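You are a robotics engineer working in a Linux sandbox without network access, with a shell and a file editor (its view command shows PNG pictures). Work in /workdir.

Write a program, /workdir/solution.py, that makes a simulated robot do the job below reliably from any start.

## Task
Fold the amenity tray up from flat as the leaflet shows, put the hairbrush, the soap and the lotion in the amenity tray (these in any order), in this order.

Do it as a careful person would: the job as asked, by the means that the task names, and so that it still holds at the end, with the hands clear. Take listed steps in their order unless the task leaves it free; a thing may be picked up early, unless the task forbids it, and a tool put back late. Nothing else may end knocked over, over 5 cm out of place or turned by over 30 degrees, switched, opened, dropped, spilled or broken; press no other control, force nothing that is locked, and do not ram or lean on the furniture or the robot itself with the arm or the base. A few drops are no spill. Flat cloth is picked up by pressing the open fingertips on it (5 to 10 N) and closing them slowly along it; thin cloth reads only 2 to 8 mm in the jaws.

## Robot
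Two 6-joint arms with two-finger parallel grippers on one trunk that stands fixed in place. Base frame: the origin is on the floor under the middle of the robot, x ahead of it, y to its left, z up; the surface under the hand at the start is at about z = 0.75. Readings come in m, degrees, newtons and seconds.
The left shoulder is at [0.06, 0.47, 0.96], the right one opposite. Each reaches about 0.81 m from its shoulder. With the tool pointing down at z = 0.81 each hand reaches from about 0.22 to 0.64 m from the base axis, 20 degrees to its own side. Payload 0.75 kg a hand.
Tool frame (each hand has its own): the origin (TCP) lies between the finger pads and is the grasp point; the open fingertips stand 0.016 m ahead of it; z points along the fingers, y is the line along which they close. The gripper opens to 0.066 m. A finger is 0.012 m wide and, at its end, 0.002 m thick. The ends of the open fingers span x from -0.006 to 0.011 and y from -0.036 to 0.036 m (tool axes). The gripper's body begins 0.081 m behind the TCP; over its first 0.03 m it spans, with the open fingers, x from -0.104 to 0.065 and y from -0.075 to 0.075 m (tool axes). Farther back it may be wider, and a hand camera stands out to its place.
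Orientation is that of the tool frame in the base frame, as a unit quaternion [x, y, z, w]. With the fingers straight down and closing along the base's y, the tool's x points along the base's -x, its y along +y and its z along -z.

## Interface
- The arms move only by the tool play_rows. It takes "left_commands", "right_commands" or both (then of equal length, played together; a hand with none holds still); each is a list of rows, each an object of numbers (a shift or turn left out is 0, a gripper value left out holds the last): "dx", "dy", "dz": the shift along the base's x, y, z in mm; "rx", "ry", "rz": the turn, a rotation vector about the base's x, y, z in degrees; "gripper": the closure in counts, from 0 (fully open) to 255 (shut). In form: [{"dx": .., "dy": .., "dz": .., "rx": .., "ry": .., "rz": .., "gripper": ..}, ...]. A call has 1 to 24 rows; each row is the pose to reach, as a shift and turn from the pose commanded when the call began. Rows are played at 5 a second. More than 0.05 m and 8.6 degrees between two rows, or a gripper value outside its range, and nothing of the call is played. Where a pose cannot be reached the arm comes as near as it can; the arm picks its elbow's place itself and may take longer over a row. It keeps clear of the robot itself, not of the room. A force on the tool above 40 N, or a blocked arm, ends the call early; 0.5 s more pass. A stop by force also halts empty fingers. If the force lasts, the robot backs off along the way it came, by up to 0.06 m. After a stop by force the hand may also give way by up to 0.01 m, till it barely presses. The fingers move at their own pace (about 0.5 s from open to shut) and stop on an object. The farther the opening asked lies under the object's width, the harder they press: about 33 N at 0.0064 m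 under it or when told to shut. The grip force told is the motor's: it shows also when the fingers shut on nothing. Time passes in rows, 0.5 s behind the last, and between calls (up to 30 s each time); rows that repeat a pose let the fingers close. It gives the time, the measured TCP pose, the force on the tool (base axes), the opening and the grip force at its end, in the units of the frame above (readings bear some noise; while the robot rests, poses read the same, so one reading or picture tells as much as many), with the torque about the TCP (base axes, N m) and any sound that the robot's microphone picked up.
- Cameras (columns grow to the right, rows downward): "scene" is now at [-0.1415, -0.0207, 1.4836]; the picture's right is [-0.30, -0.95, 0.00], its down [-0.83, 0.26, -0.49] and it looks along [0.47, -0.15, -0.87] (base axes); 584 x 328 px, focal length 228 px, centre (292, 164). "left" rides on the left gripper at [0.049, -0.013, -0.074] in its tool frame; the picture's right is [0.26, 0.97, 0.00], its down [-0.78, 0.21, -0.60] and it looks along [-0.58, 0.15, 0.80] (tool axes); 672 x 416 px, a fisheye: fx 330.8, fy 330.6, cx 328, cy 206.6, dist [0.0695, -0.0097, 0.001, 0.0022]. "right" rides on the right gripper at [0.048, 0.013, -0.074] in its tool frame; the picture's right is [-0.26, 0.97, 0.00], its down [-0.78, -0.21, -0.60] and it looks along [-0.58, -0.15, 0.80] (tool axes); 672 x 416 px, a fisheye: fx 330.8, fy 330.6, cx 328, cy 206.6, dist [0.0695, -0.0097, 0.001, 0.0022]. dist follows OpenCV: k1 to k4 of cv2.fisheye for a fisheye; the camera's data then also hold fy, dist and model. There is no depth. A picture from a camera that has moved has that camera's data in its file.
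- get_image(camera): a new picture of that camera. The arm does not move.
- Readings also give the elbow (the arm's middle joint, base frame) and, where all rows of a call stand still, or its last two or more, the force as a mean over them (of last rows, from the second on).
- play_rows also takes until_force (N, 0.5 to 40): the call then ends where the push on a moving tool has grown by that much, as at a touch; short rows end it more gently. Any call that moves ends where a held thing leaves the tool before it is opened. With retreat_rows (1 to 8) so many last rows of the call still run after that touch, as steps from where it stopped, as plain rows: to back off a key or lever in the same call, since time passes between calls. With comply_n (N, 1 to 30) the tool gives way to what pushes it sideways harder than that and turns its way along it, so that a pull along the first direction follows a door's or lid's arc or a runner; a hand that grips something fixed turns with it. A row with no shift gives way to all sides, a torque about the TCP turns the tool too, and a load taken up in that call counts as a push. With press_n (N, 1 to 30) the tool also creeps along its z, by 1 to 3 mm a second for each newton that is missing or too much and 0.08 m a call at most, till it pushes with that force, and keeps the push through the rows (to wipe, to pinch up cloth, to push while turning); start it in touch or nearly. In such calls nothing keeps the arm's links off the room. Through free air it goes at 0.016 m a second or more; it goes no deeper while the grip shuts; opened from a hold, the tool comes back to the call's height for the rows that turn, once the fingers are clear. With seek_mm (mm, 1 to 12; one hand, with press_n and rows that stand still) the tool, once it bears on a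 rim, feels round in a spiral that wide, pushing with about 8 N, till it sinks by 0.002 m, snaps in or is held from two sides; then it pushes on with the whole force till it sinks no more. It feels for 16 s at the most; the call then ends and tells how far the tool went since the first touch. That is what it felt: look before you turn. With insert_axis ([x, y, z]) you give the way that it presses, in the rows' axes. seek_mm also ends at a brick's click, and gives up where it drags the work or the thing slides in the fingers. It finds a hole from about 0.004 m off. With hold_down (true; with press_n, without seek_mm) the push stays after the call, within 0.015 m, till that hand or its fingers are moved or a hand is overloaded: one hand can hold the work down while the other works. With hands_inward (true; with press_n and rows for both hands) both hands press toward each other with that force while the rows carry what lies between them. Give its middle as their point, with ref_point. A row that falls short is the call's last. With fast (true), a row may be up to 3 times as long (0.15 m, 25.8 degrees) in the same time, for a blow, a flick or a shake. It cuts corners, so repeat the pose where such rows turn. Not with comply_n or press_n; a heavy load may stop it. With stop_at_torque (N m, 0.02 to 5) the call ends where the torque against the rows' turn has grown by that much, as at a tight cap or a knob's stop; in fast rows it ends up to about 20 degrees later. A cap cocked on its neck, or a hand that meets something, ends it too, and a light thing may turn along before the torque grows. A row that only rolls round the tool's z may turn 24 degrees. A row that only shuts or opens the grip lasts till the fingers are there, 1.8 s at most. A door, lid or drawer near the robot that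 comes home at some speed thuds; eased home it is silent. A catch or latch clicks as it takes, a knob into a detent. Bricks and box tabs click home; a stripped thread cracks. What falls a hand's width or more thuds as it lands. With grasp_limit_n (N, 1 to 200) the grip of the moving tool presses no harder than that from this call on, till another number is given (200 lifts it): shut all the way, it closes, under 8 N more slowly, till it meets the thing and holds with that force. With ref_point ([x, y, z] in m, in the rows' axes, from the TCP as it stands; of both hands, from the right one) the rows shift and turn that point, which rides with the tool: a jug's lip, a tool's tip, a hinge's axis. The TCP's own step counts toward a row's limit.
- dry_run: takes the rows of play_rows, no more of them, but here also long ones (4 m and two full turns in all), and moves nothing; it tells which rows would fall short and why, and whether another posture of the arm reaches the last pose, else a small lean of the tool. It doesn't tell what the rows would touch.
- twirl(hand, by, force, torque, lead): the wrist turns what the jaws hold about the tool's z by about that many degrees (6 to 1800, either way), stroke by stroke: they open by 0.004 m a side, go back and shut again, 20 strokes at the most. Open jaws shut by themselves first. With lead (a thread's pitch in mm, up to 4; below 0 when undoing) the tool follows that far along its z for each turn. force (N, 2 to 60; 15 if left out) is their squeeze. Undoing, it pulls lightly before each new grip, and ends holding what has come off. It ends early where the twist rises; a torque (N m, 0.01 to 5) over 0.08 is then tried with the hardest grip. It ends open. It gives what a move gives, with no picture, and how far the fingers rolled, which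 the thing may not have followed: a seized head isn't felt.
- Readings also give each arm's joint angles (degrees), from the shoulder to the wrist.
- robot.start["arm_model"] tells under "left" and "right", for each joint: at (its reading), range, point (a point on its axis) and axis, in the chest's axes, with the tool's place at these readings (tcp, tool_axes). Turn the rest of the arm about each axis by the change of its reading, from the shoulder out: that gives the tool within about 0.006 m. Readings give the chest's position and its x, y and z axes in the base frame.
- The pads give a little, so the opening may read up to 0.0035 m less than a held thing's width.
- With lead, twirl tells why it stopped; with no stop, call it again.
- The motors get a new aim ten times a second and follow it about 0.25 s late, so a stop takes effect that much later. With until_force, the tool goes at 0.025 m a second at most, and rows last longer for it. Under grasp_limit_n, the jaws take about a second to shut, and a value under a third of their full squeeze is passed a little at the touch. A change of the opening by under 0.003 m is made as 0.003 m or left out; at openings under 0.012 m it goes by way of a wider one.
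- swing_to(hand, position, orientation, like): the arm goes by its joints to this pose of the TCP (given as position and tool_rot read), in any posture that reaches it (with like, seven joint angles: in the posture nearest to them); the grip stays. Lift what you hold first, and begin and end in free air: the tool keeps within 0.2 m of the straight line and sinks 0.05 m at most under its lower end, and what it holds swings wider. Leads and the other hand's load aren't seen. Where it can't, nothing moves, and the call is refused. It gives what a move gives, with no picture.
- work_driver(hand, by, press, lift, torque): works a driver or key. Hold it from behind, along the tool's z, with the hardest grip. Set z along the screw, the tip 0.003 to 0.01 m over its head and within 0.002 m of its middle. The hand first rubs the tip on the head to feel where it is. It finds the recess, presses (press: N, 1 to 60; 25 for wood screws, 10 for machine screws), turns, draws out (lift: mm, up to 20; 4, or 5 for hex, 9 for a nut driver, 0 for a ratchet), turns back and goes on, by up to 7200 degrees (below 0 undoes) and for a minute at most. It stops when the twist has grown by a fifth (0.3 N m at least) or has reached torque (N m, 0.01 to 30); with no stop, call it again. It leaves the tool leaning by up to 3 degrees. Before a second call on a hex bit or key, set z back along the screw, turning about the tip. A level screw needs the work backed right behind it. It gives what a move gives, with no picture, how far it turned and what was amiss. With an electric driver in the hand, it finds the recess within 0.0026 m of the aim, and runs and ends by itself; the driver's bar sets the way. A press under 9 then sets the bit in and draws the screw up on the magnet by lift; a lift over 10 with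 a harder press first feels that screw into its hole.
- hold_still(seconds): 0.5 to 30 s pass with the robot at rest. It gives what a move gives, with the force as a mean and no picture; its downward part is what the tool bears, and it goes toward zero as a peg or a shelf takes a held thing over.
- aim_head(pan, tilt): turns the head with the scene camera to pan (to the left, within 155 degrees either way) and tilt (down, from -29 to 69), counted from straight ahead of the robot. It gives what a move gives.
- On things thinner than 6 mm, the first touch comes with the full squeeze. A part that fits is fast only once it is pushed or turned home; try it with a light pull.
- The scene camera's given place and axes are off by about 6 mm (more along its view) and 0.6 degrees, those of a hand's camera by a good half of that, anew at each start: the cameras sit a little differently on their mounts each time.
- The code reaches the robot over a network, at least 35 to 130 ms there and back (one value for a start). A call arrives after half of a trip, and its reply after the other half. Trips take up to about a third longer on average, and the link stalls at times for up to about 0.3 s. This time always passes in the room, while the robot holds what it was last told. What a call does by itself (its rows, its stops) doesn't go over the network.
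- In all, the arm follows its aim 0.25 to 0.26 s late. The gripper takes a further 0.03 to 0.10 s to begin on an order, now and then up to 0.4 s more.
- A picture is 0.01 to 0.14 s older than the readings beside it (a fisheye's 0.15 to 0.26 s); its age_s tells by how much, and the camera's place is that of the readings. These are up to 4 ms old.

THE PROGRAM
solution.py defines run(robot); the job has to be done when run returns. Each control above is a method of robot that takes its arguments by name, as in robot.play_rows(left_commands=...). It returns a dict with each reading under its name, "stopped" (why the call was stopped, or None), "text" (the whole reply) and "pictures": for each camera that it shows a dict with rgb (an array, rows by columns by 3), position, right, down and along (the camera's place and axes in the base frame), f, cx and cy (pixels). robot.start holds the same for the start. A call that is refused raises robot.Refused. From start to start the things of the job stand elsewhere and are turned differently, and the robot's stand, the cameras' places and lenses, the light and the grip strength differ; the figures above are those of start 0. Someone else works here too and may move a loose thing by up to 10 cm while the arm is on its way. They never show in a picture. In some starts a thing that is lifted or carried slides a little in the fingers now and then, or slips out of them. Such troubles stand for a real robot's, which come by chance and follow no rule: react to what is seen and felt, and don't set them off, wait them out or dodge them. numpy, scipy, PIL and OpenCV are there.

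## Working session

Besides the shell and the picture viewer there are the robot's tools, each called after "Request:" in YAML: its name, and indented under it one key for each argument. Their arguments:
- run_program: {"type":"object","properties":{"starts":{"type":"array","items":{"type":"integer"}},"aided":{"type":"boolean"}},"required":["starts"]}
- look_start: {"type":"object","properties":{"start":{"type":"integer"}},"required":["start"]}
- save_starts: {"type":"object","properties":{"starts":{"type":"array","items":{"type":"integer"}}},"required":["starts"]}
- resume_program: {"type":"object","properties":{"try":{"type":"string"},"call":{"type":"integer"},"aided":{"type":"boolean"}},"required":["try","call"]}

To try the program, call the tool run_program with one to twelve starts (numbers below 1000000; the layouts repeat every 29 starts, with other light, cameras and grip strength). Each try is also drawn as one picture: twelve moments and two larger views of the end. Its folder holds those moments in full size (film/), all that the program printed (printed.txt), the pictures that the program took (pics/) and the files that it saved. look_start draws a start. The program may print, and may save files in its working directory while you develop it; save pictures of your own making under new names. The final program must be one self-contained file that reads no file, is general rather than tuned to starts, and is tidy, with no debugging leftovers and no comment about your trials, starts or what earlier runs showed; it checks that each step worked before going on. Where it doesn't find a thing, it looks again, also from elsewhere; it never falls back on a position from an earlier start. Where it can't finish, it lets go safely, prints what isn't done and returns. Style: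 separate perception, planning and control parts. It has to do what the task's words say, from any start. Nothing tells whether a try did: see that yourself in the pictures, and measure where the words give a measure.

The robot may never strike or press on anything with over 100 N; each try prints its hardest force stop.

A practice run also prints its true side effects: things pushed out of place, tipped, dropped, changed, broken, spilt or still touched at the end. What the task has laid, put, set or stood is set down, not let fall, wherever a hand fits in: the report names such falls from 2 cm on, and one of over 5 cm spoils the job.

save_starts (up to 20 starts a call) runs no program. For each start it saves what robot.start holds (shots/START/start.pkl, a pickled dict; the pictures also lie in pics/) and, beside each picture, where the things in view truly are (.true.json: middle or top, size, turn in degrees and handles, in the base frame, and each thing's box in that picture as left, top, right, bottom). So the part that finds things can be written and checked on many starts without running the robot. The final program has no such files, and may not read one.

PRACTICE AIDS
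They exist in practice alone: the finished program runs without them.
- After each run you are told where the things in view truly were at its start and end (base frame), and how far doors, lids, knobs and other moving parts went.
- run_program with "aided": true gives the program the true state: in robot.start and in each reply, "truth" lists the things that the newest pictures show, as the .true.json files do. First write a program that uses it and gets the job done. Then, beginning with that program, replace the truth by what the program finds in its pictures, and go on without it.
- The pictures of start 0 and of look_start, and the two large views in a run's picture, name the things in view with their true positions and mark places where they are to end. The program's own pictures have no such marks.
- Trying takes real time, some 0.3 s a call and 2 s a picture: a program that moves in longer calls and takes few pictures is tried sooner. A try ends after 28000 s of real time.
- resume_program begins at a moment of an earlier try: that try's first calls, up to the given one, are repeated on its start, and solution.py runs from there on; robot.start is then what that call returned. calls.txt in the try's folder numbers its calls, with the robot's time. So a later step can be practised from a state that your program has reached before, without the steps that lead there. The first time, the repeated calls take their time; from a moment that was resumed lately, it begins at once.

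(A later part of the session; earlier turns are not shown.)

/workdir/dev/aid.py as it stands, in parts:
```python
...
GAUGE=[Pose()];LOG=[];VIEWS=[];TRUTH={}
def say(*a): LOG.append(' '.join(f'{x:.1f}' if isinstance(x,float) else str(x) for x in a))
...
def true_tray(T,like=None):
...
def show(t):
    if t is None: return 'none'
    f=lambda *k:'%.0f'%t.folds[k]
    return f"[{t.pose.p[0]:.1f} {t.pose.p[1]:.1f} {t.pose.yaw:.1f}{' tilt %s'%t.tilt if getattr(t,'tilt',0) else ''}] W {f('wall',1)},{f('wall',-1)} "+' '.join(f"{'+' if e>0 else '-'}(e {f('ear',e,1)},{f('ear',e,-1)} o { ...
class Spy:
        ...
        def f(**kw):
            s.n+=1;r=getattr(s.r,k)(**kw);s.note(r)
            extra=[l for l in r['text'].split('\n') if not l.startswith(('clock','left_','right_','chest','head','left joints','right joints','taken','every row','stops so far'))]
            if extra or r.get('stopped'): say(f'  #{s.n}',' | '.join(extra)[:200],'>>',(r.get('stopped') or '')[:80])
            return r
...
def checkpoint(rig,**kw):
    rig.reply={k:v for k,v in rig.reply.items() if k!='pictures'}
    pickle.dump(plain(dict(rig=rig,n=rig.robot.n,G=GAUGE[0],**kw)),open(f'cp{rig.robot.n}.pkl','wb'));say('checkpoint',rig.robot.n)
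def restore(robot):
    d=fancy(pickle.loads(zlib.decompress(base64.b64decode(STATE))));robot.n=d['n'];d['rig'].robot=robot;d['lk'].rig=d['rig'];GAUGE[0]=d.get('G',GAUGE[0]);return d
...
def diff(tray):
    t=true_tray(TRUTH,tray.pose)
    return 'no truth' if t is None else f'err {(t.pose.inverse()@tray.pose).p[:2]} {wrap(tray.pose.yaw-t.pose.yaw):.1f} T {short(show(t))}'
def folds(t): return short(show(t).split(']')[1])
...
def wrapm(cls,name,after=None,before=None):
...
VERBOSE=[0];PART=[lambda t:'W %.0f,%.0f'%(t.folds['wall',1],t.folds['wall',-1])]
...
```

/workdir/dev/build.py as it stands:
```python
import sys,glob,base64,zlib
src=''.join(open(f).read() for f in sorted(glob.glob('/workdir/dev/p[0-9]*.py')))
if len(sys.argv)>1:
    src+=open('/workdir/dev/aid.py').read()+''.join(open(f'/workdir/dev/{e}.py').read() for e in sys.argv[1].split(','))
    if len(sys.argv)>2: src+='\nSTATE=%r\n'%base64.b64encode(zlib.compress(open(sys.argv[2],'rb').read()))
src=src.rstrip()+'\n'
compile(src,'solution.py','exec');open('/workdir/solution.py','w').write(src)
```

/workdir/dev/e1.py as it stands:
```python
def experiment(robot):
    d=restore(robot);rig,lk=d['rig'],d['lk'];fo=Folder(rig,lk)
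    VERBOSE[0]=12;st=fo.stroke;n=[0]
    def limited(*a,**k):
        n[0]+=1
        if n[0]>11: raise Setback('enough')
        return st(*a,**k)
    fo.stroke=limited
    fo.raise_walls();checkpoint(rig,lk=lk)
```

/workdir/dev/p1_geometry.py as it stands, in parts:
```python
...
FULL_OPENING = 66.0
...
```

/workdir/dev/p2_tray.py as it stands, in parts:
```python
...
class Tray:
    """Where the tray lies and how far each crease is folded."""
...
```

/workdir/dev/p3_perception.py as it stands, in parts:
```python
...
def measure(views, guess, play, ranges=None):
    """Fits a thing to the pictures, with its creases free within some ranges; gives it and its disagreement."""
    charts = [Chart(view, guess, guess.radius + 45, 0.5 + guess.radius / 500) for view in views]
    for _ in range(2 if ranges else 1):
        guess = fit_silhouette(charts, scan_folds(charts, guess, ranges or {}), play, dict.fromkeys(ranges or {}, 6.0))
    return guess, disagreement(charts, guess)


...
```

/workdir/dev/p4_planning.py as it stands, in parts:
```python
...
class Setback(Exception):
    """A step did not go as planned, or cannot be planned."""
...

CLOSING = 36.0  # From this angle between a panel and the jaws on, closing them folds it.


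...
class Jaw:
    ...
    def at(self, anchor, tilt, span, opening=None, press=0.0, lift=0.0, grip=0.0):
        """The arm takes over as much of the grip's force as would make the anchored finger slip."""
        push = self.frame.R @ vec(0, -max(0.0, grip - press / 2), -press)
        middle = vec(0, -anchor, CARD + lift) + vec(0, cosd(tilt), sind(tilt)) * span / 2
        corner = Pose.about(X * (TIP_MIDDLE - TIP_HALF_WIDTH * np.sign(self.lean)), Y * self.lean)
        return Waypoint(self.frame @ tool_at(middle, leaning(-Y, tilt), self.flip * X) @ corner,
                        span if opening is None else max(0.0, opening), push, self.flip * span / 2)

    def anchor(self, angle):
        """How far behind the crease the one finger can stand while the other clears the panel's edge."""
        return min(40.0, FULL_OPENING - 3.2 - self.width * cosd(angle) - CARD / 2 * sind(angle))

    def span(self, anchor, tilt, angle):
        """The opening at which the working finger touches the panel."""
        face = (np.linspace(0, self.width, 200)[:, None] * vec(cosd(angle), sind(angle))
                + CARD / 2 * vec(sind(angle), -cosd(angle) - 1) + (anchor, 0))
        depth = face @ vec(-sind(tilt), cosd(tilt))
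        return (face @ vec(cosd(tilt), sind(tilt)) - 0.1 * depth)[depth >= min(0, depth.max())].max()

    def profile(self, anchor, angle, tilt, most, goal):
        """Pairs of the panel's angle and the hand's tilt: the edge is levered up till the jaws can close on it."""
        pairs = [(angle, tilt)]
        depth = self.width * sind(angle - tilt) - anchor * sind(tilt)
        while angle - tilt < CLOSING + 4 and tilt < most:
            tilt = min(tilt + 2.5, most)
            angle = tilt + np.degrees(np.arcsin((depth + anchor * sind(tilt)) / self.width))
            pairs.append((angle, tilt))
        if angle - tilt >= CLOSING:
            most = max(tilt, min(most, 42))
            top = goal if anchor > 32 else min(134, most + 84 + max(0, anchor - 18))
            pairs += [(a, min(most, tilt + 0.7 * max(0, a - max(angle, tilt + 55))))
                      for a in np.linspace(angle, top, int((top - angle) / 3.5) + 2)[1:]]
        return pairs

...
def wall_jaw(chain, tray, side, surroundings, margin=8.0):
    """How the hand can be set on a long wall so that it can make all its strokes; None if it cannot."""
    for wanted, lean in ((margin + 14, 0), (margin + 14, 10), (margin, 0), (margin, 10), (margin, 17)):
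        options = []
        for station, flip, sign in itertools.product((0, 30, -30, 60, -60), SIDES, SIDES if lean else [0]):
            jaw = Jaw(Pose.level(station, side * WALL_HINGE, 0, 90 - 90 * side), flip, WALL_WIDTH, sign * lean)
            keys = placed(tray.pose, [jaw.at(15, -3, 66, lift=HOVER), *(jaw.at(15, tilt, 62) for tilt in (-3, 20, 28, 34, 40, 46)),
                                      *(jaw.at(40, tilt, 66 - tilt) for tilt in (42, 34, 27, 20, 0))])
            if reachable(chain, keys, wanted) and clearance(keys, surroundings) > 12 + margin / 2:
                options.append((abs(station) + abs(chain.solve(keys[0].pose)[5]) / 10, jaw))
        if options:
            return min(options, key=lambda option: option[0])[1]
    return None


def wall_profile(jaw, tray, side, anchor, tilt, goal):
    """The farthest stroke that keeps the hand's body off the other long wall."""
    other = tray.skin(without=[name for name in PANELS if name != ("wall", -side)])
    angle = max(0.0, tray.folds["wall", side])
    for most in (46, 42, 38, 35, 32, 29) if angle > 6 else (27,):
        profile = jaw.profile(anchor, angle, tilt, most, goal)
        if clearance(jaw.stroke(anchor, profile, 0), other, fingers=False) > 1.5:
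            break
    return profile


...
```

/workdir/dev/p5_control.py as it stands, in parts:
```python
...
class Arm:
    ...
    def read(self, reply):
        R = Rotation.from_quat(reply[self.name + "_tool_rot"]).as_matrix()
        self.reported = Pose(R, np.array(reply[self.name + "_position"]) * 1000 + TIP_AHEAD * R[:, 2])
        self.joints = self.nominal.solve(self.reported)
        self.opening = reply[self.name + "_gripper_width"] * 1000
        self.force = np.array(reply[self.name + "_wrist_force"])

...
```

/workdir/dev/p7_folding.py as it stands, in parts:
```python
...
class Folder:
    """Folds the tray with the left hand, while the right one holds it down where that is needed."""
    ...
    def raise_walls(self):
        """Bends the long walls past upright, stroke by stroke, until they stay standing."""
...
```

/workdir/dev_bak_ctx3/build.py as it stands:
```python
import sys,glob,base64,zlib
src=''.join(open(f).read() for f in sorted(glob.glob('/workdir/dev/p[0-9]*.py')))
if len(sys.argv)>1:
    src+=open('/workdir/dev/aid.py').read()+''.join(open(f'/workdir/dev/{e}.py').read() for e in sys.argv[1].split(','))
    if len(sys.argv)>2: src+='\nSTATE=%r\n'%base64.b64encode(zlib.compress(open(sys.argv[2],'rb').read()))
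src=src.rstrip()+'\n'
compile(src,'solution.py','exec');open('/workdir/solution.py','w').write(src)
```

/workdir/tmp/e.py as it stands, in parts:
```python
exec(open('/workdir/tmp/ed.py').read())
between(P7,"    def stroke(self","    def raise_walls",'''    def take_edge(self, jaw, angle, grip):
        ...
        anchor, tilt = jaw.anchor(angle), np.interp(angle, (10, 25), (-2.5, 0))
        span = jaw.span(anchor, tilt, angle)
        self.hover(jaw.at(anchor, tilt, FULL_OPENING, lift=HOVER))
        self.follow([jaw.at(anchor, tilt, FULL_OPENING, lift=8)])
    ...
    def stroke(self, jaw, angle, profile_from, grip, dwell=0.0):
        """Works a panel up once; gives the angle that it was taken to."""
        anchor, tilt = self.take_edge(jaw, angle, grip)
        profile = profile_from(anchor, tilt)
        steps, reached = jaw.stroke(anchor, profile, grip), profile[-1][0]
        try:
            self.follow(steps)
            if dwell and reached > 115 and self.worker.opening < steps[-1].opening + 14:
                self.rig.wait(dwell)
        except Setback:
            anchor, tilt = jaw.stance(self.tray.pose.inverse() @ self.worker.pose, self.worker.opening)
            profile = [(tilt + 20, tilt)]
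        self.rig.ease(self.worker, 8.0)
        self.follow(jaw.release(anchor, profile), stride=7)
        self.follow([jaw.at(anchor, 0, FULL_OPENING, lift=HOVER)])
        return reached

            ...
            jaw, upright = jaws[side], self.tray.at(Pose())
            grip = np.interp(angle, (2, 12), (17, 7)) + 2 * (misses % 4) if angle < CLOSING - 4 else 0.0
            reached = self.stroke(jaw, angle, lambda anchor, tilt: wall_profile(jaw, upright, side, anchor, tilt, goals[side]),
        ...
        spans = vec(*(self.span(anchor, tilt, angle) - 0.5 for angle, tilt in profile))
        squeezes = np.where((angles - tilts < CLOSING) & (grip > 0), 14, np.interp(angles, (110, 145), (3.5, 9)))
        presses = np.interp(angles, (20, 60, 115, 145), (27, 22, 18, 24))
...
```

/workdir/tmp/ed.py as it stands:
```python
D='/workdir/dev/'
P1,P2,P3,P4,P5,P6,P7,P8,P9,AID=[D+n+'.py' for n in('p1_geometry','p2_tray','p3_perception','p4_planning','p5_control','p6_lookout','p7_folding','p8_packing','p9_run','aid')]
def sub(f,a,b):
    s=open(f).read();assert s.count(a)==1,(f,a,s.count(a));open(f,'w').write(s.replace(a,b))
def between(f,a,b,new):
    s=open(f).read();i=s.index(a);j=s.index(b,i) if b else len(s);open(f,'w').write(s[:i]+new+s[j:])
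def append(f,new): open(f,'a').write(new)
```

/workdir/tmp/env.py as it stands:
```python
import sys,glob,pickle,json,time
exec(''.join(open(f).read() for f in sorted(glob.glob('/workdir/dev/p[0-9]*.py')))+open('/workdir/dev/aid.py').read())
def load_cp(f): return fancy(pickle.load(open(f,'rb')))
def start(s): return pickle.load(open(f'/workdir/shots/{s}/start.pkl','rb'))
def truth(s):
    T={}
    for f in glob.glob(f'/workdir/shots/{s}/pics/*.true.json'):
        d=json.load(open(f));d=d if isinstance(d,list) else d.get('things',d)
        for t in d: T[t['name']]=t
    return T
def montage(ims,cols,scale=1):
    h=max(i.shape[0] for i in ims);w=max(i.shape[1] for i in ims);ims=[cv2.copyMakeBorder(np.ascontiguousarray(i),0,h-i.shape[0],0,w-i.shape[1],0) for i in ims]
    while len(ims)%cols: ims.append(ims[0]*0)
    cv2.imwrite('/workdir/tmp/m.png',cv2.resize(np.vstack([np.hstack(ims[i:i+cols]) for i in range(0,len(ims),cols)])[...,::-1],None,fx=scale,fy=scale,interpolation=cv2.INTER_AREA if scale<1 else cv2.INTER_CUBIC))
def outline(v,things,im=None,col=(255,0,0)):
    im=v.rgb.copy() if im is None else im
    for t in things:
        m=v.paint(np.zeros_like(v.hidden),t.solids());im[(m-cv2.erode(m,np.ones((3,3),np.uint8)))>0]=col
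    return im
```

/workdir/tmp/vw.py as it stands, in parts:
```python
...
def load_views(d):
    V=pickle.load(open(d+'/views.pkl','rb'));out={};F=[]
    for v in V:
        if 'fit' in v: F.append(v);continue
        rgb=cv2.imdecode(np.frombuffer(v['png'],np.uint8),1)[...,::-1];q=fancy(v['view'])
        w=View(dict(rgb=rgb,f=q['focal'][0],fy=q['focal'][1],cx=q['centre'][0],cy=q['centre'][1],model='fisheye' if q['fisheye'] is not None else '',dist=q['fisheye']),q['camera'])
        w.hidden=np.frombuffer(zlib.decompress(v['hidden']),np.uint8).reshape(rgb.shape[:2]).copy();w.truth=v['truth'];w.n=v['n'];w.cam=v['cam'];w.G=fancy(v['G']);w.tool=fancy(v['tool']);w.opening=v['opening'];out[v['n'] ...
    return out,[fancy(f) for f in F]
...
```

```bash
cd /workdir; cat tmp/vw.py; cat dev/p3_perception.py
```

```text
exec(open('/workdir/tmp/env.py').read())
def load_views(d):
    V=pickle.load(open(d+'/views.pkl','rb'));out={};F=[]
    for v in V:
        if 'fit' in v: F.append(v);continue
        rgb=cv2.imdecode(np.frombuffer(v['png'],np.uint8),1)[...,::-1];q=fancy(v['view'])
        w=View(dict(rgb=rgb,f=q['focal'][0],fy=q['focal'][1],cx=q['centre'][0],cy=q['centre'][1],model='fisheye' if q['fisheye'] is not None else '',dist=q['fisheye']),q['camera'])
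        w.hidden=np.frombuffer(zlib.decompress(v['hidden']),np.uint8).reshape(rgb.shape[:2]).copy();w.truth=v['truth'];w.n=v['n'];w.cam=v['cam'];w.G=fancy(v['G']);w.tool=fancy(v['tool']);w.opening=v['opening'];out[v['n']]=w
    return out,[fancy(f) for f in F]
def label(im,s): im=np.ascontiguousarray(im);cv2.putText(im,s,(5,22),0,0.7,(255,255,0),2);return im
if __name__=='__main__':
    V,F=load_views(sys.argv[1]);lo,hi=int(sys.argv[2]),int(sys.argv[3]);ims=[]
    for n,v in V.items():
        if lo<=n<=hi:
            fs=[f for f in F if n in f['fit']];im=v.rgb.copy()
            if fs: im=outline(v,[min(fs,key=lambda f:f['wrong'])['result']],im)
            ims.append(label(im,f"{n} "+' '.join('%.2f'%f['wrong'] for f in fs)))
            print(n,v.cam,v.camera.p,show(true_tray(v.truth))[:90],[(f['result'].pose.p[:2],round(f['result'].pose.yaw)) for f in fs])
    montage(ims,int(sys.argv[4]) if len(sys.argv)>4 else 3,float(sys.argv[5]) if len(sys.argv)>5 else 0.6)
# ======================================================================================
# Perception
# ======================================================================================

def reported_camera(picture):
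    axes = np.column_stack([picture["right"], picture["down"], picture["along"]])
    return Pose(Rotation.from_matrix(axes).as_matrix(), np.array(picture["position"]) * 1000)


def sample(image, pixels, outside=np.nan):
    return ndimage.map_coordinates(image, [pixels[..., 1], pixels[..., 0]], order=1, cval=outside, output=float)


class View:
    """A picture with its lens, its camera's pose and the parts of it that the robot hides."""

    def __init__(self, picture, camera):
        self.rgb = np.asarray(picture["rgb"])
        self.camera = camera
        self.focal = vec(picture["f"], picture.get("fy", picture["f"]))
        self.centre = vec(picture["cx"], picture["cy"])
        self.fisheye = np.array(picture["dist"]) if picture.get("model") == "fisheye" else None
        self.hidden = np.zeros(self.rgb.shape[:2], np.uint8)
        self.smooth = cv2.GaussianBlur(self.rgb.astype(np.float32), (0, 0), 0.7)
        red, green, blue = np.moveaxis(self.smooth + 6, 2, 0)
        self.teal = np.log((green + blue) / (2 * red))

    def table_colour(self):
        pixels = self.project(box_corners(np.arange(220, 700, 12), np.arange(-450, 560, 12), [TABLE]))
        colours = np.column_stack([sample(self.smooth[..., k], pixels, 0.0) for k in range(3)])
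        colours = colours[colours[:, 1] > 0]
        if len(colours) < 50:
            colours = self.smooth[::8, ::8].reshape(-1, 3)
        warmth = np.log((colours[:, 0] + 6) / (colours[:, 2] + 6))
        warm = colours[warmth >= min(0.11, np.percentile(warmth, 90) - 0.08)]
        return np.median(warm[warm[:, 1] >= np.percentile(warm[:, 1], 30)], axis=0)

    def radius_of(self, angle):
        if self.fisheye is None:
            return np.tan(np.minimum(angle, 1.45))
        return angle * np.polyval([*self.fisheye[::-1], 1], np.minimum(angle, 1.6) ** 2)

    def project(self, points, camera=None):
        camera = camera or self.camera
        local = (points - camera.p) @ camera.R
        off_axis = np.hypot(local[..., 0], local[..., 1]) + 1e-9
        scale = self.radius_of(np.arctan2(off_axis, local[..., 2])) / off_axis
        return local[..., :2] * scale[..., None] * self.focal + self.centre

    def paint(self, mask, solids, camera=None):
        """Draws convex solids, each given by its corners, into a mask."""
        for corners in solids:
            halfway = (corners[:, None] + corners[None]).reshape(-1, 3) / 2
            pixels = np.clip(self.project(halfway, camera), -3000, 3000)
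            cv2.fillConvexPoly(mask, cv2.convexHull(np.round(pixels * 8).astype(np.int32)), 1, shift=3)
        return mask

    def hide(self, solids, margin):
        mask = self.paint(np.zeros_like(self.hidden), solids)
        self.hidden |= cv2.dilate(mask, np.ones((2 * margin + 1,) * 2, np.uint8))


def image_normals(view, camera, points, along, outward):
    """Pixels of edge points and the edges' normals there, which point to the outward side."""
    pixels = view.project(points, camera)
    normals = unit(view.project(points + 0.1 * along, camera) - pixels)[:, ::-1] * (1, -1)
    side = np.sum((view.project(points + 0.1 * outward, camera) - pixels) * normals, axis=1)
    return pixels, normals * np.where(side < 0, -1, 1)[:, None]


def find_steps(channel, pixels, normals, reach, plausible):
    """Looks along each normal for a rise in a channel; gives where it is, and whether there is one.

    plausible(inner, outer) tells which pairs of pixels have the right colours for the edge's two sides.
    """
    span = 12
    offsets = np.arange(-reach - 3, reach + 3.1, 0.5)
    lines = pixels[:, None] + normals[:, None] * offsets[:, None]
    values = sample(channel, lines)
    rise = np.nan_to_num(values[:, 8:-4] - values[:, 4:-8]) * plausible(lines[:, :-span], lines[:, span:])
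    rise *= 1 - 0.5 * np.abs(offsets[6:-6]) / reach
    best = rise.argmax(axis=1)
    profile = np.take_along_axis(values, best[:, None] + np.arange(span + 1), axis=1)
    low, high = profile[:, :2].mean(axis=1), profile[:, -2:].mean(axis=1)
    share = (profile - low[:, None]) / np.maximum(high - low, 1)[:, None]
    offset = offsets[best + span] - 0.5 * (share.sum(axis=1) - 0.5)
    found = (rise.max(axis=1) > 3) & np.isfinite(offset)
    return pixels + normals * np.nan_to_num(offset)[:, None], found


@dataclass
class Edges:
    """Model points matched with edges in a picture."""
    which: np.ndarray
    pixels: np.ndarray
    normals: np.ndarray
    expected: int

    def misfit(self, pixels):
        return np.sum((pixels - self.pixels) * self.normals, axis=1)


def match_outline(view, blank, reach, camera):
    """Matches the flat blank's silhouette with the borders of the teal card in a picture."""
    place, outward, face = blank.pose(RIM_PLACE), RIM_OUTWARD @ blank.pose.R.T, RIM_FACE
    to_camera = camera.p - place
    contour = np.sum(outward * to_camera, axis=1) * np.sum(face * to_camera, axis=1) < 0
    pixels, normals = image_normals(view, camera, place, np.cross(face, outward), outward + face)
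    covered = view.paint(view.hidden.copy(), blank.solids(), camera)
    for distance in (3, 5, 8):
        contour &= sample(covered, pixels + distance * normals, 1) < 0.5
    which = np.flatnonzero(contour & (sample(view.hidden, pixels - 3 * normals, 1) < 0.5))
    red = view.smooth[..., 0]

    def plausible(inner, outer):
        card, beyond = sample(view.teal, inner), sample(view.teal, outer)
        return ((card > 0.3) & (card - beyond > 0.35) & (beyond < 0.3)
                & (sample(red, outer) > 1.8 * sample(red, inner)) & (sample(view.hidden, outer, 1) < 0.5))

    matched, found = find_steps(red, pixels[which], normals[which], reach, plausible)
    return Edges(which[found], matched[found], normals[which][found], len(which))


def robust_fit(misfit, start, spread, scale):
    """Minimises a robust misfit with a prior round zero; gives the result and the data's information."""
    x = np.array(start, float)
    for _ in range(3):
        residual = misfit(x)
        J = np.column_stack([(misfit(x + step) - residual) / 0.01 for step in 0.01 * np.eye(len(x))])
        step = np.zeros_like(x)
        for _ in range(8):
            weight = 1 / (scale ** 2 + (residual + J @ step) ** 2)
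            information = J.T @ (J * weight[:, None])
            step = -np.linalg.solve(information + np.diag(spread ** -2.0), J.T @ (residual * weight) + x / spread ** 2)
        x += step
    return x, information


def locate_camera(view, blank):
    """The camera's pose that fits a flat blank's outline, and its covariance; None if too little fits."""
    spread = vec(20, 20, 20, 4, 4, 4)
    x = np.zeros(6)
    for reach in (36, 24, 14, 8, 4, 3):
        edges = match_outline(view, blank, reach, view.camera.nudged(x))
        if len(edges.which) < 40:
            return None
        points = blank.pose(RIM_PLACE[edges.which])

        def misfit(step):
            return edges.misfit(view.project(points, view.camera.nudged(step)))

        x, information = robust_fit(misfit, x, spread, max(0.6, reach / 6))
    if np.sum(np.abs(misfit(x)) < 0.8) < max(40, 0.55 * edges.expected):
        return None
    return view.camera.nudged(x), np.linalg.inv(information + np.diag(spread ** -2.0))


def finger_samples(opening):
    """Points on the fingers' outlines as their own camera sees them, with directions along and outward."""
    rows = []
    for side, ((a, b, first, last), outward) in itertools.product(SIDES, zip(FINGER_EDGES, (X + Y, Z - Y, -X - Y))):
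        a, b = np.array(a), np.array(b)
        for share in np.linspace(first, last, 10):
            rows.append(np.array([a + share * (b - a) + Y * opening / 2, unit(b - a), outward]) * (1, side, 1))
    return np.moveaxis(np.array(rows), 1, 0)


def locate_mount(views, mount, opening):
    """The camera's pose on the gripper, from the outlines of the open fingers, and its covariance."""
    points, along, outward = finger_samples(opening)
    image = np.mean([view.smooth[..., 1] for view in views], axis=0)
    spread = vec(5, 5, 5, 0.5, 0.5, 0.5)
    x = np.zeros(6)

    def plausible(inner, outer):
        return sample(image, outer) > 1.15 * sample(image, inner)

    for reach in (26, 16, 8, 4, 3):
        pixels, normals = image_normals(views[0], mount.nudged(x), points, along, outward)
        matched, found = find_steps(image, pixels, normals, reach, plausible)
        edges = Edges(np.flatnonzero(found), matched[found], normals[found], len(points))
        x, information = robust_fit(lambda step: edges.misfit(views[0].project(points[found], mount.nudged(step))),
                                    x, spread, max(0.6, reach / 5))
    return mount.nudged(x), np.linalg.inv(information + np.diag(spread ** -2.0))


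def whitener(covariance):
    return np.linalg.inv(np.linalg.cholesky(covariance))


@dataclass
class Sighting:
    """A hand camera's pose as measured on the flat blank."""
    hand: str
    joints: np.ndarray
    camera: Pose
    covariance: np.ndarray


CHAIN_SPREAD = vec(2, 2, 2, 3, 2, 3, 2, 2, 1, 0.2, 0.2, 0.7, 0.7)
MOUNT_SPREAD = vec(4, 4, 5, 0.5, 0.5, 0.5)
READING_NOISE = vec(0.35, 0.35, 0.35, 0.08, 0.08, 0.08)


def calibrate(chains, mounts, finger_fits, sightings, blank):
    """Fits the arms' errors, the cameras' mounts and the blank's true pose to all sightings."""
    hands = list(chains)
    spread = np.r_[np.tile(np.r_[CHAIN_SPREAD, MOUNT_SPREAD], len(hands)), 30, 30, 10]
    weights = [whitener(s.covariance + np.diag(READING_NOISE ** 2)) for s in sightings]
    finger_weights = {hand: whitener(finger_fits[hand][1] + np.diag(READING_NOISE ** 2) / 4) for hand in hands}

    def unpack(x):
        arms = dict(zip(hands, x[:-3].reshape(len(hands), -1)))
        return ({hand: chains[hand].corrected(errors[:13]) for hand, errors in arms.items()},
                {hand: mounts[hand].nudged(errors[13:]) for hand, errors in arms.items()},
                blank.nudged(vec(x[-3], x[-2], 0, 0, 0, x[-1])))

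    def misfit(x):
        chain, mount, true_blank = unpack(x)
        parts = [weight @ (chain[s.hand].pose(s.joints) @ mount[s.hand]).step_to(true_blank @ blank.inverse() @ s.camera)
                 for s, weight in zip(sightings, weights)]
        parts += [finger_weights[hand] @ mount[hand].step_to(finger_fits[hand][0]) for hand in hands]
        return np.concatenate([*parts, x / spread])

    x = least_squares(misfit, np.zeros(len(spread)), x_scale=spread, max_nfev=5).x
    return unpack(least_squares(misfit, x, x_scale=spread, loss="soft_l1", f_scale=2.5, max_nfev=8).x)


def shades_of(rgb, table):
    """How far each pixel is of each colour that matters, judged against the table's colour."""
    relative = np.log((rgb + 6) / (table + 6)).astype(np.float32)
    light = relative[..., 1]
    red, blue = relative[..., 0] - light, relative[..., 2] - light
    dim = ramp(-light, 0.6, 0.9)
    teal = ramp(-red - 0.17 * dim, 0.25, 0.48) * ramp(-blue, -0.9, -0.7)
    grey = np.minimum(ramp(blue - red, 0.14, 0.3), ramp(-red, 0.02, 0.08)) * (1 - teal)
    return {"teal": teal,
            "white": grey * (1 - dim),
            "dark": np.maximum(grey * dim, ramp(-light, 1.5, 1.8) * (1 - teal)),
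            "pink": np.minimum(ramp(blue + red, 0.18, 0.36), ramp(red, -0.04, 0.04)),
            "amber": ramp(red - blue, 0.14, 0.32) * ramp(-blue, 0.05, 0.15),
            "bare": (np.abs(red - 0.03) < 0.14) * (blue < 0.13) * (blue > -0.5) * (light > -1.3)}


class Chart:
    """A picture redrawn on a level plane round a thing, and where it shows that thing's colours."""

    def __init__(self, view, thing, half, cell):
        self.eye, self.cell = view.camera.p, cell
        self.corner = thing.pose.p - vec(half, half, 0)
        count = 16 * int(np.ceil(half / cell / 8))
        columns, rows = np.meshgrid(np.arange(count) * cell, np.arange(count) * cell)
        points = self.corner + np.stack([columns, rows, 0 * rows], axis=-1)
        pixels = view.project(points).astype(np.float32)
        shades = shades_of(cv2.remap(view.smooth, pixels, None, cv2.INTER_LINEAR), view.table_colour())
        main, *others = (shades[colour] for colour in thing.colours)
        self.shown = np.minimum(main + sum(others) * self.patches(main, 26), 1)
        self.ground = np.maximum(shades["bare"], shades["teal"])
        veiled = self.shown > 0.5
        for colour in {"dark", "white", "pink", "amber"} - set(thing.colours):
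            veiled |= self.patches(shades[colour], 0) > 0
        veiled = cv2.morphologyEx(veiled.astype(np.uint8), cv2.MORPH_CLOSE, self.disc(3.5)) * (self.shown <= 0.5)
        self.known = (cv2.remap(1 - view.hidden, pixels, None, cv2.INTER_NEAREST) * (1 - veiled)).astype(np.float32)

    def disc(self, radius):
        return cv2.getStructuringElement(cv2.MORPH_ELLIPSE, (2 * int(round(radius / self.cell)) + 1,) * 2)

    def patches(self, shade, margin):
        """Where a colour covers more than a thin line, with a margin round it."""
        return cv2.dilate(cv2.morphologyEx((shade > 0.6).astype(np.uint8), cv2.MORPH_OPEN, self.disc(2)), self.disc(margin))

    def paint(self, solids):
        mask = np.zeros(self.shown.shape, np.uint8)
        for corners in solids:
            stretch = (self.eye[2] - self.corner[2]) / np.maximum(self.eye[2] - corners[:, 2:], 8)
            cells = (self.eye + (corners - self.eye) * stretch - self.corner)[:, :2] / self.cell
            cv2.fillConvexPoly(mask, cv2.convexHull(np.round(cells * 16).astype(np.int32)), 1, shift=4)
        return mask

    def soften(self, image, blur):
        """The known part of an image, blurred and thinned out so that its squares sum to an area."""
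        factor = 2 ** int(np.clip(np.log2(blur / self.cell), 0, 4))
        small = cv2.resize(image * self.known, None, fx=1 / factor, fy=1 / factor, interpolation=cv2.INTER_AREA)
        return cv2.GaussianBlur(small, (0, 0), blur / self.cell / factor).ravel() * self.cell * factor

    def misfit(self, solids):
        """The area in which the picture differs from the solids' silhouette."""
        return np.sum(np.abs(self.paint(solids) - self.shown) * self.known) * self.cell ** 2

    def agreement(self, thing):
        """The areas where the picture shows the thing as expected, and where it plainly does not."""
        mask = self.paint(thing.solids())
        known, shown = self.known > 0.5, self.shown > 0.5
        wrong = known & (shown != mask) & (cv2.dilate(mask, self.disc(14)) > 0)
        wrong = cv2.morphologyEx(wrong.astype(np.uint8), cv2.MORPH_OPEN, self.disc(2.5))
        return vec(np.sum(known & shown & (mask > 0)), wrong.sum()) * self.cell ** 2


def fit_silhouette(charts, thing, play, loose=None):
    """Moves a thing, and bends its loose creases, until its silhouettes fit.

    play is how far its six coordinates may be off, loose the same for creases by their names.
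    """
    loose = loose or {}
    spread = np.r_[play, list(loose.values())]
    free = np.flatnonzero(spread)
    grain = np.r_[1, 1, 2, np.full(3, 80 / thing.radius), np.full(len(loose), 1.5)]
    x = np.zeros(len(spread))

    def varied(x):
        return thing.varied(x[:6], dict(zip(loose, x[6:])))

    def drawn(x, blur):
        solids = varied(x).solids()
        return np.concatenate([chart.soften(chart.paint(solids), blur) for chart in charts])

    for blur in (7, 7, 7, 4, 4, 2.5, 2.5, 1.6, 1.6):
        residual = drawn(x, blur) - np.concatenate([chart.soften(chart.shown, blur) for chart in charts])
        steps = np.diag(grain * blur / 2)[free]
        J = np.column_stack([(drawn(x + step, blur) - drawn(x - step, blur)) / (2 * step.max()) for step in steps])
        weight, prior = 0.9 / blur, spread[free] ** -2.0
        change = np.linalg.solve(weight * J.T @ J + np.diag(prior), weight * J.T @ residual + prior * x[free])
        x[free] -= change / max(1.0, np.abs(change / grain[free]).max() / (3 * blur))
    return varied(x)


def search(chart, guesses, swing, count=1):
    """Slides each guess over a chart and turns it by up to swing; gives the best places, each with a score of up to 1."""
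    evidence = (2 * chart.shown - 1) * chart.known
    clutter = np.maximum(chart.shown, 0.4 * (1 - chart.ground))
    found = []
    for guess in guesses:
        for yaw in np.arange(-swing, swing + 1, 6 if guess.radius > 100 else 12):
            turned = guess.at(guess.pose.nudged(vec(0, 0, 0, 0, 0, yaw)))
            mask = chart.paint(turned.solids())
            ring = cv2.dilate(mask, chart.disc(12)) - cv2.dilate(mask, chart.disc(4))
            left, top, width, height = cv2.boundingRect(mask | ring)
            inner, outer = (m[top:top + height, left:left + width].astype(np.float32) for m in (mask, ring))
            scores = (cv2.matchTemplate(evidence.astype(np.float32), inner / inner.sum(), cv2.TM_CCORR)
                      - cv2.matchTemplate(clutter.astype(np.float32), outer / outer.sum(), cv2.TM_CCORR))
            for _ in range(count):
                _, score, _, (column, row) = cv2.minMaxLoc(scores)
                found.append((score, turned.at(turned.pose.shifted(vec(column - left, row - top, 0) * chart.cell))))
                cv2.circle(scores, (column, row), int(guess.radius / chart.cell), -9, -1)
    best = []
    for score, thing in sorted(found, key=lambda pair: -pair[0]):
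        if all(np.linalg.norm(thing.pose.p - other.pose.p) > thing.radius for _, other in best):
            best.append((score, thing))
    return best[:count]


def disagreement(charts, thing):
    """The share of a thing's silhouettes that the pictures contradict; 1 where they hardly show it."""
    right, wrong = np.sum([chart.agreement(thing) for chart in charts], axis=0)
    return min(1.0, wrong / right) if right > 0.15 * thing.radius ** 2 else 1.0


def scan_folds(charts, tray, ranges):
    """Tries each crease over its range of angles; one that the pictures do not show stays as expected."""
    for name, (low, high) in ranges.items():
        expected = tray.folds[name]

        def cost(angle):
            solids = tray.with_folds({name: angle}).solids()
            return sum(chart.misfit(solids) for chart in charts) + 1.5 * abs(angle - expected)

        tray = tray.with_folds({name: min([expected, *np.arange(low, high + 1, 7.0)], key=cost)})
    return tray


def measure(views, guess, play, ranges=None):
    """Fits a thing to the pictures, with its creases free within some ranges; gives it and its disagreement."""
    charts = [Chart(view, guess, guess.radius + 45, 0.5 + guess.radius / 500) for view in views]
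    for _ in range(2 if ranges else 1):
        guess = fit_silhouette(charts, scan_folds(charts, guess, ranges or {}), play, dict.fromkeys(ranges or {}, 6.0))
    return guess, disagreement(charts, guess)


def candidates(view, guesses, reach, swing, count=1):
    """Scored places within some reach of the guesses where a picture may show the thing, the likeliest first."""
    first = guesses[0]
    cell = float(np.clip(reach / 120, 2, 4) if first.radius < 100 else 4)
    found = search(Chart(view, first, first.radius + reach, cell), guesses, swing, count)
    return [search(Chart(view, thing, thing.radius + 70, 1.5 + thing.radius / 140), [thing], 12)[0] for _, thing in found]


def find_blank(view, guess, reach):
    """The flat blank as one picture shows it, turned like the guess; None if it is not there."""
    _, rough = candidates(view, [guess], reach, 90)[0]
    blank, wrong = measure([view], rough, vec(15, 15, 0, 0, 0, 8))
    return blank if wrong < 0.25 else None


TRAY_PLAY, TRAY_NUDGE = vec(12, 12, 0, 0, 0, 6), vec(3, 3, 0, 0, 0, 1.5)
GOOD_FIT = 0.06
ANY_FOLDS = {name: {"wall": (0, 112), "ear": (-84, 98)}[name[0]] for name in CREASES if name[0] in ("wall", "ear")}


def find_tray(views, guess, place, ranges):
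    """The tray as it was or, failing that, somewhere near a place; gives it and its disagreement."""
    fit = measure(views, guess, TRAY_PLAY, ranges)
    if fit[1] > GOOD_FIT:
        _, moved = candidates(views[0], [guess.at(guess.pose.shifted(place - guess.pose.p))], 140, 66)[0]
        fit = min(fit, measure(views, moved, TRAY_PLAY, {**ANY_FOLDS, **(ranges or {})}), key=lambda pair: pair[1])
    return fit


def rides_along(views):
    """Whether the card looks the same from different poses of the hand."""
    one, other = views[0].teal > 0.5, views[-1].teal > 0.5
    return len(views) > 1 and one.mean() > 0.2 and np.sum(one & other) > 0.7 * np.sum(one | other)


def place_camera(view, blank):
    """Like locate_camera, for a camera whose pose is known only roughly."""
    _, apparent = candidates(view, [blank], 90, 18)[0]
    apparent, _ = measure([view], apparent, vec(15, 15, 15, 4, 4, 8))
    view.camera = blank.pose @ apparent.pose.inverse() @ view.camera
    return locate_camera(view, blank)


def find_cartons(view):
    """The hairbrush and the soap in a picture from the head; they lie near each other. None if they are not seen."""
    found = [candidates(view, [on_table(item, y=-150, lift=8)], 480, 90, 4) for item in ITEMS if not item.round]

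    def merit(pair):
        (score, one), (other_score, other) = pair
        return min(score, other_score) + (score + other_score) / 2 - max(0, np.linalg.norm(one.pose.p - other.pose.p) - 130) / 300

    pair = max(itertools.product(*found), key=merit)
    return [measure([view], item, vec(10, 10, 0, 0, 0, 10))[0] for _, item in pair] if merit(pair) > 0.4 else None


class Bench:
    """The table's front edge and what may stand on it, as far as one picture from the head tells."""
    CELL = 12.0

    def __init__(self, view, tray, items, headroom):
        """headroom is how high the place of the toiletries counts as taken."""
        free = shades_of(view.smooth, view.table_colour())["bare"].astype(np.uint8)
        known = np.zeros_like(free)
        for thing in (tray, *items):
            view.paint(known, thing.solids())
        free |= cv2.dilate(known, np.ones((11, 11), np.uint8))
        free = cv2.morphologyEx(free, cv2.MORPH_CLOSE, np.ones((3, 3), np.uint8))
        self.front = self.front_edge(view, np.vstack([thing.skin() for thing in (tray, *items)])[:, 0].min())

        xs, ys, zs = np.arange(self.front + 15, 900, self.CELL), np.arange(-560, 561, self.CELL), np.arange(0, 330, self.CELL)
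        grid = box_corners(xs, ys, zs + TABLE).reshape(len(xs), len(ys), len(zs), 3)
        filled = np.logical_and.accumulate(sample(free, view.project(grid), 1) < 0.5, axis=2)
        clutter = grid[filled & ~ndimage.binary_erosion(filled)]
        platform = box_corners([PLATFORM_FRONT], ys, np.arange(TABLE, PLATFORM_TOP, self.CELL))
        board = self.board_under(items)
        self.fixed = np.vstack([clutter, platform, *(board + Z * z for z in np.linspace(0, headroom, int(headroom / 30) + 1))])

    @staticmethod
    def front_edge(view, nearest):
        """Where the lit top ends on the robot's side of the nearest thing that lies on it."""
        xs = np.arange(nearest - 120, nearest + 100, 3.0)
        grid = box_corners(xs, np.arange(-350, 500, 10.0), [TABLE]).reshape(len(xs), -1, 3)
        profile = np.log(sample(view.smooth[..., 0], view.project(grid), 0.0) + 6)
        rise = np.median(profile[4:] - profile[:-4], axis=1)
        peaks = np.flatnonzero((rise > 0.08) & (rise == ndimage.maximum_filter1d(rise, 7)))
        return xs[peaks[-1] + 2] if len(peaks) else nearest

    @staticmethod
    def board_under(items):
        """Points on the board that the toiletries lie on, which has the table's colour."""
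        frame = max(items, key=lambda item: item.size[0]).pose
        local = frame.inverse()(np.vstack([item.skin() for item in items]))
        low, high = local.min(axis=0) - 22, local.max(axis=0) + 22
        points = frame(box_corners(*(np.linspace(low[k], high[k], 18) for k in range(2)), [0]))
        return points * (1, 1, 0) + Z * (TABLE + 8)

    def carries(self, pose):
        """Whether a tray's floor rests on the table at this pose."""
        return pose.p[0] > self.front + 55 and pose(PRISMS["floor"])[:, 0].min() > self.front - 12
```

```bash
cd /workdir; cat > tmp/a.py <<'E'
exec(open('/workdir/tmp/vw.py').read().split("if __name__")[0])
V,F=load_views('runs/069_start0')
print(list(V)[-22:])
v=V[211] if 211 in V else V[[n for n in V if n>208][0]]
print(v.truth['amenity tray back wall'])
ims=[]
for n in [n for n in V if 208<n<218]:
    v=V[n];GAUGE[0]=v.G;f=[f for f in F if n in f['fit']][-1];t=true_tray(v.truth,f['result'].pose)
    t=Tray(t.pose,{k:np.nan_to_num(a) for k,a in t.folds.items()});print(n,show(t),show(f['result']))
    ims.append(outline(v,[t]))
montage(ims[:2],1,1.6)
E
python3 tmp/a.py
```

```text
[156, 159, 172, 175, 178, 192, 195, 198, 211, 214, 217, 229, 232, 235, 247, 250, 253, 265, 268, 271, 283, 286]
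{'name': 'amenity tray back wall', 'centre': [0.471, 0.222, 0.774], 'moves': 'turns', 'axis': [-0.68, -0.73, 0.0], 'pivot': [0.465, 0.228, 0.751], 'now': 70.6, 'shut_open': [90.0, 0.0]}
211 [428.6 271.8 47.2] W 76,71 +(e -0,0 o 0,-0,-0) -(e -0,-0 o 0,-0,0) [427.7 271.3 47.1] W 80,75 +(e -1,-3 o 0,0,0) -(e 2,2 o 0,0,0)
214 [428.6 271.8 47.2] W 76,71 +(e -0,0 o 0,-0,0) -(e -0,-0 o 0,-0,-0) [427.7 271.3 47.1] W 80,75 +(e -1,-3 o 0,0,0) -(e 2,2 o 0,0,0)
217 [428.6 271.8 47.2] W 76,71 +(e -0,0 o 0,-0,-0) -(e -0,-0 o 0,-0,0) [427.5 271.5 47.0] W 80,75 +(e -1,-3 o 0,0,0) -(e 2,2 o 0,0,0)
```

View /workdir/tmp/m.png

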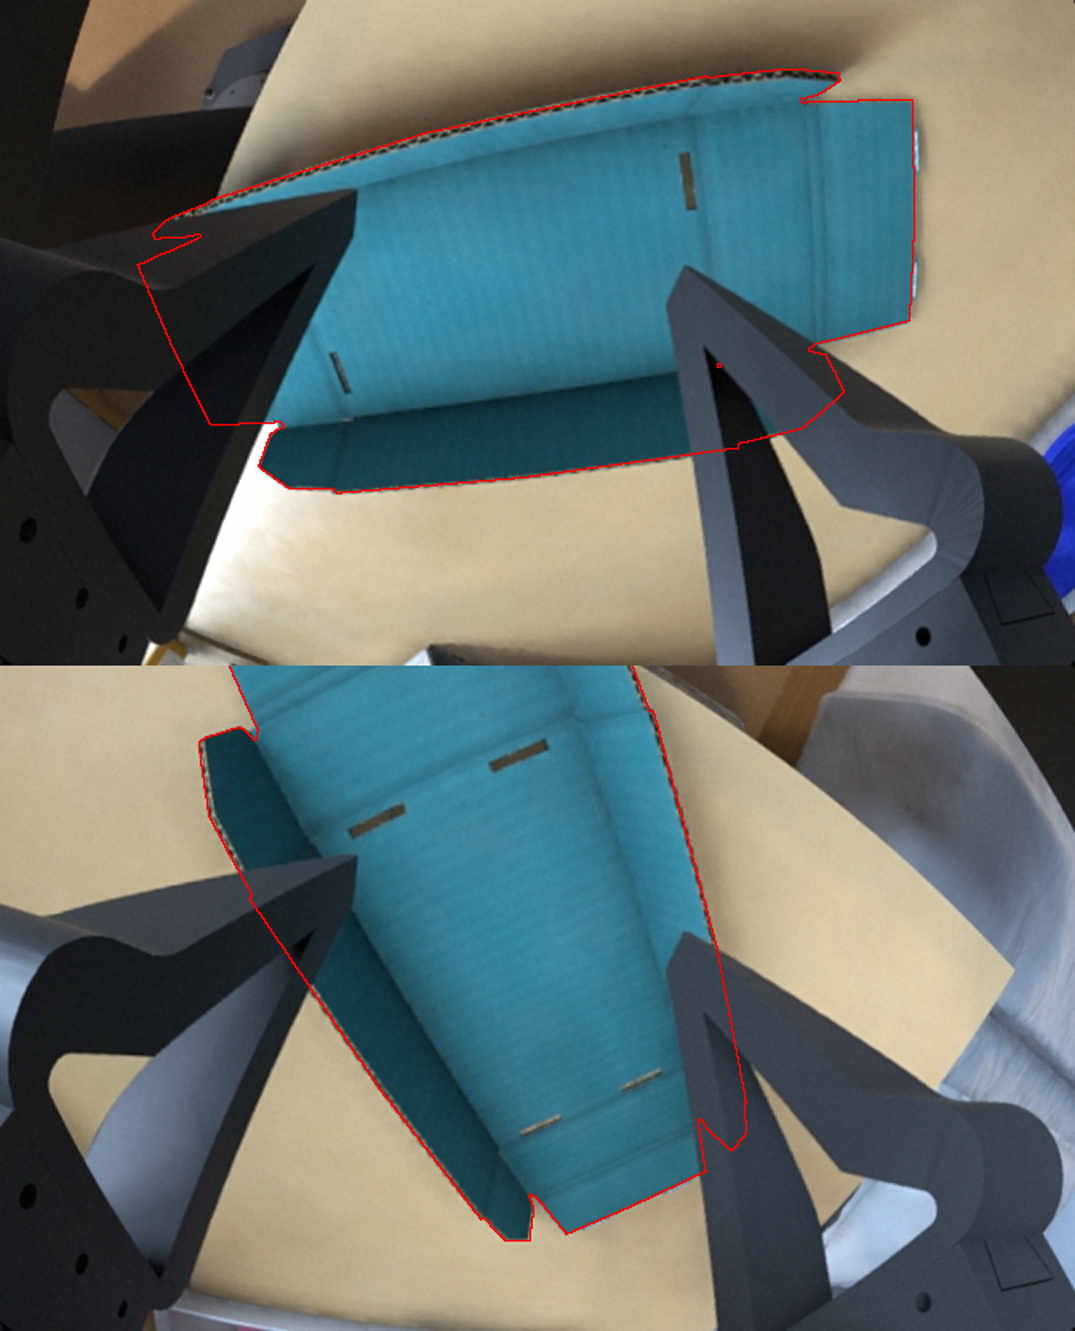

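```bash
cd /workdir; cat > tmp/a.py <<'E'
exec(open('/workdir/tmp/ed.py').read())
sub(P3,"""        self.eye, self.cell = view.camera.p, cell
""","""        self.eye, self.cell, self.card = view.camera.p, cell, isinstance(thing, Tray)
""")
sub(P3,"""        mask = np.zeros(self.shown.shape, np.uint8)
        for corners in solids:
            stretch""","""        \"\"\"The solids' silhouette; of card, whose cut edges are brown, only the faces toward the camera count.\"\"\"
        mask = np.zeros(self.shown.shape, np.uint8)
        for corners in solids:
            if self.card:
                back, front = corners.reshape(2, -1, 3)
                corners = front if (front[0] - back[0]) @ (self.eye - front[0]) > 0 else back
            stretch""")
E
python3 tmp/a.py; cat > tmp/a.py <<'E'
exec(open('/workdir/tmp/vw.py').read().split("if __name__")[0])
V,F=load_views('runs/069_start0')
for f in F:
    if len(f['fit'])==2:
        vs=[V[n] for n in f['fit']];GAUGE[0]=vs[-1].G;TRUTH.clear();TRUTH.update(vs[-1].truth);t0=time.time()
        r,w=measure(vs,f['guess'],f['play'],f['ranges']);print(f['fit'],diff(r),'|',folds(r)[:9],folds(f['result'])[:9],'%.3f %.1fs'%(w,time.time()-t0))
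E
python3 tmp/a.py
```

```text
[98, 101] err [-0.9 -0.3] -0.1 T [456.2 246.7 44.1] W 12,0 |  W 11,-1  W 12,-2 0.000 0.7s
[116, 119] err [-0.8 -0. ] -0.1 T [455.3 248.8 44.6] W 12,9 |  W 13,7  W 12,6 0.000 0.7s
[134, 137] err [-0.1  0.4] -0.1 T [443.6 256.7 45.4] W 12,22 |  W 13,19  W 13,19 0.000 0.7s
[153, 156] err [-0.1  0.1] -0.1 T [446.8 253.4 45.8] W 36,22 |  W 36,21  W 39,20 0.000 0.7s
[172, 175] err [-0.2  0.3] -0.1 T [435.4 264.6 47.6] W 36,49 |  W 37,48   W 41,52  0.000 0.9s
[192, 195] err [0.  0.6] -0.2 T [441.5 258.5 48.0] W 76,49 |  W 77,47   W 81,49  0.000 0.9s
[211, 214] err [-0.7  0.1] -0.1 T [428.6 271.8 47.2] W 76,71 |  W 77,72   W 80,75  0.000 0.7s
[229, 232] err [-0.8  0.7] -0.2 T [406.2 295.9 45.7] W 76,71 |  W 77,72   W 81,75  0.000 0.9s
[247, 250] err [-1.   0.2] -0.0 T [398.7 306.3 45.3] W 76,71 |  W 76,73   W 80,76  0.000 0.9s
[265, 268] err [-1.   0.2] -0.2 T [392.2 314.4 47.6] W 76,73 |  W 77,74   W 81,77  0.000 0.9s
[283, 286] err [-0.5  0.4] -0.1 T [387.8 320.8 47.2] W 76,73 |  W 77,74   W 80,78  0.000 0.9s
```

```bash
cd /workdir; cat > tmp/a.py <<'E'
exec(open('/workdir/tmp/ed.py').read())
sub(P4,"return min(40.0, FULL_OPENING - 3.2","return min(46.0, FULL_OPENING - 3.2")
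sub(P4,"        if angle - tilt >= CLOSING:\n","        if pairs[0][0] > HOOKED and angle - tilt >= CLOSING:\n")
sub(P4,"""CLOSING = 36.0  # From this angle between a panel and the jaws on, closing them folds it.
""","""HOOKED = 30.0  # From this angle on, a panel's edge stays on the finger without being gripped.
CLOSING = 36.0  # From this angle between a panel and the jaws on, closing them folds it.
""")
sub(P4,"squeezes = np.where((angles - tilts < CLOSING) & (grip > 0), 14, np.interp(angles, (110, 145), (3.5, 9)))","squeezes = 14 if grip else np.interp(angles, (110, 145), (3.5, 9))")
sub(P4,"other, fingers=False) > 1.5:","other, fingers=False) > 4.5:")
sub(P4,"*(jaw.at(40, tilt, 66 - tilt)","*(jaw.at(46, tilt, 66 - tilt)")
sub(P7,"""        span = jaw.span(anchor, tilt, angle)
        self.hover""","""        span = min(FULL_OPENING, jaw.span(anchor, tilt, angle) + (0 if grip else 3))
        self.hover""")
sub(P7,"if angle < CLOSING - 4 else 0.0","if angle <= HOOKED else 0.0")
sub(P7,"""            profile = [(tilt + 20, tilt)]
""","""            profile, reached = [(tilt + 20, tilt)], angle
""")
append(AID,"""CP=[None]
def autocp(rig,**kw):
    wrapm(Lookout,'sight_tray',lambda r,*a,**k:checkpoint(rig,**kw))
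""")
sub(AID,";say('checkpoint',rig.robot.n)","")
open(D+'e1.py','w').write('''def experiment(robot):
    d=restore(robot);rig,lk=d['rig'],d['lk'];fo=Folder(rig,lk);autocp(rig,lk=lk)
    st=fo.stroke;n=[0]
    def limited(jaw,angle,*a,**k):
        n[0]+=1;VERBOSE[0]=4 if angle>30 else 0
        if n[0]>11: raise Setback('enough')
        return st(jaw,angle,*a,**k)
    fo.stroke=limited
    fo.raise_walls()
''')
E
python3 tmp/a.py; python3 dev/build.py e1 runs/058_start0/cp83.pkl
```

```text
(no output)
```

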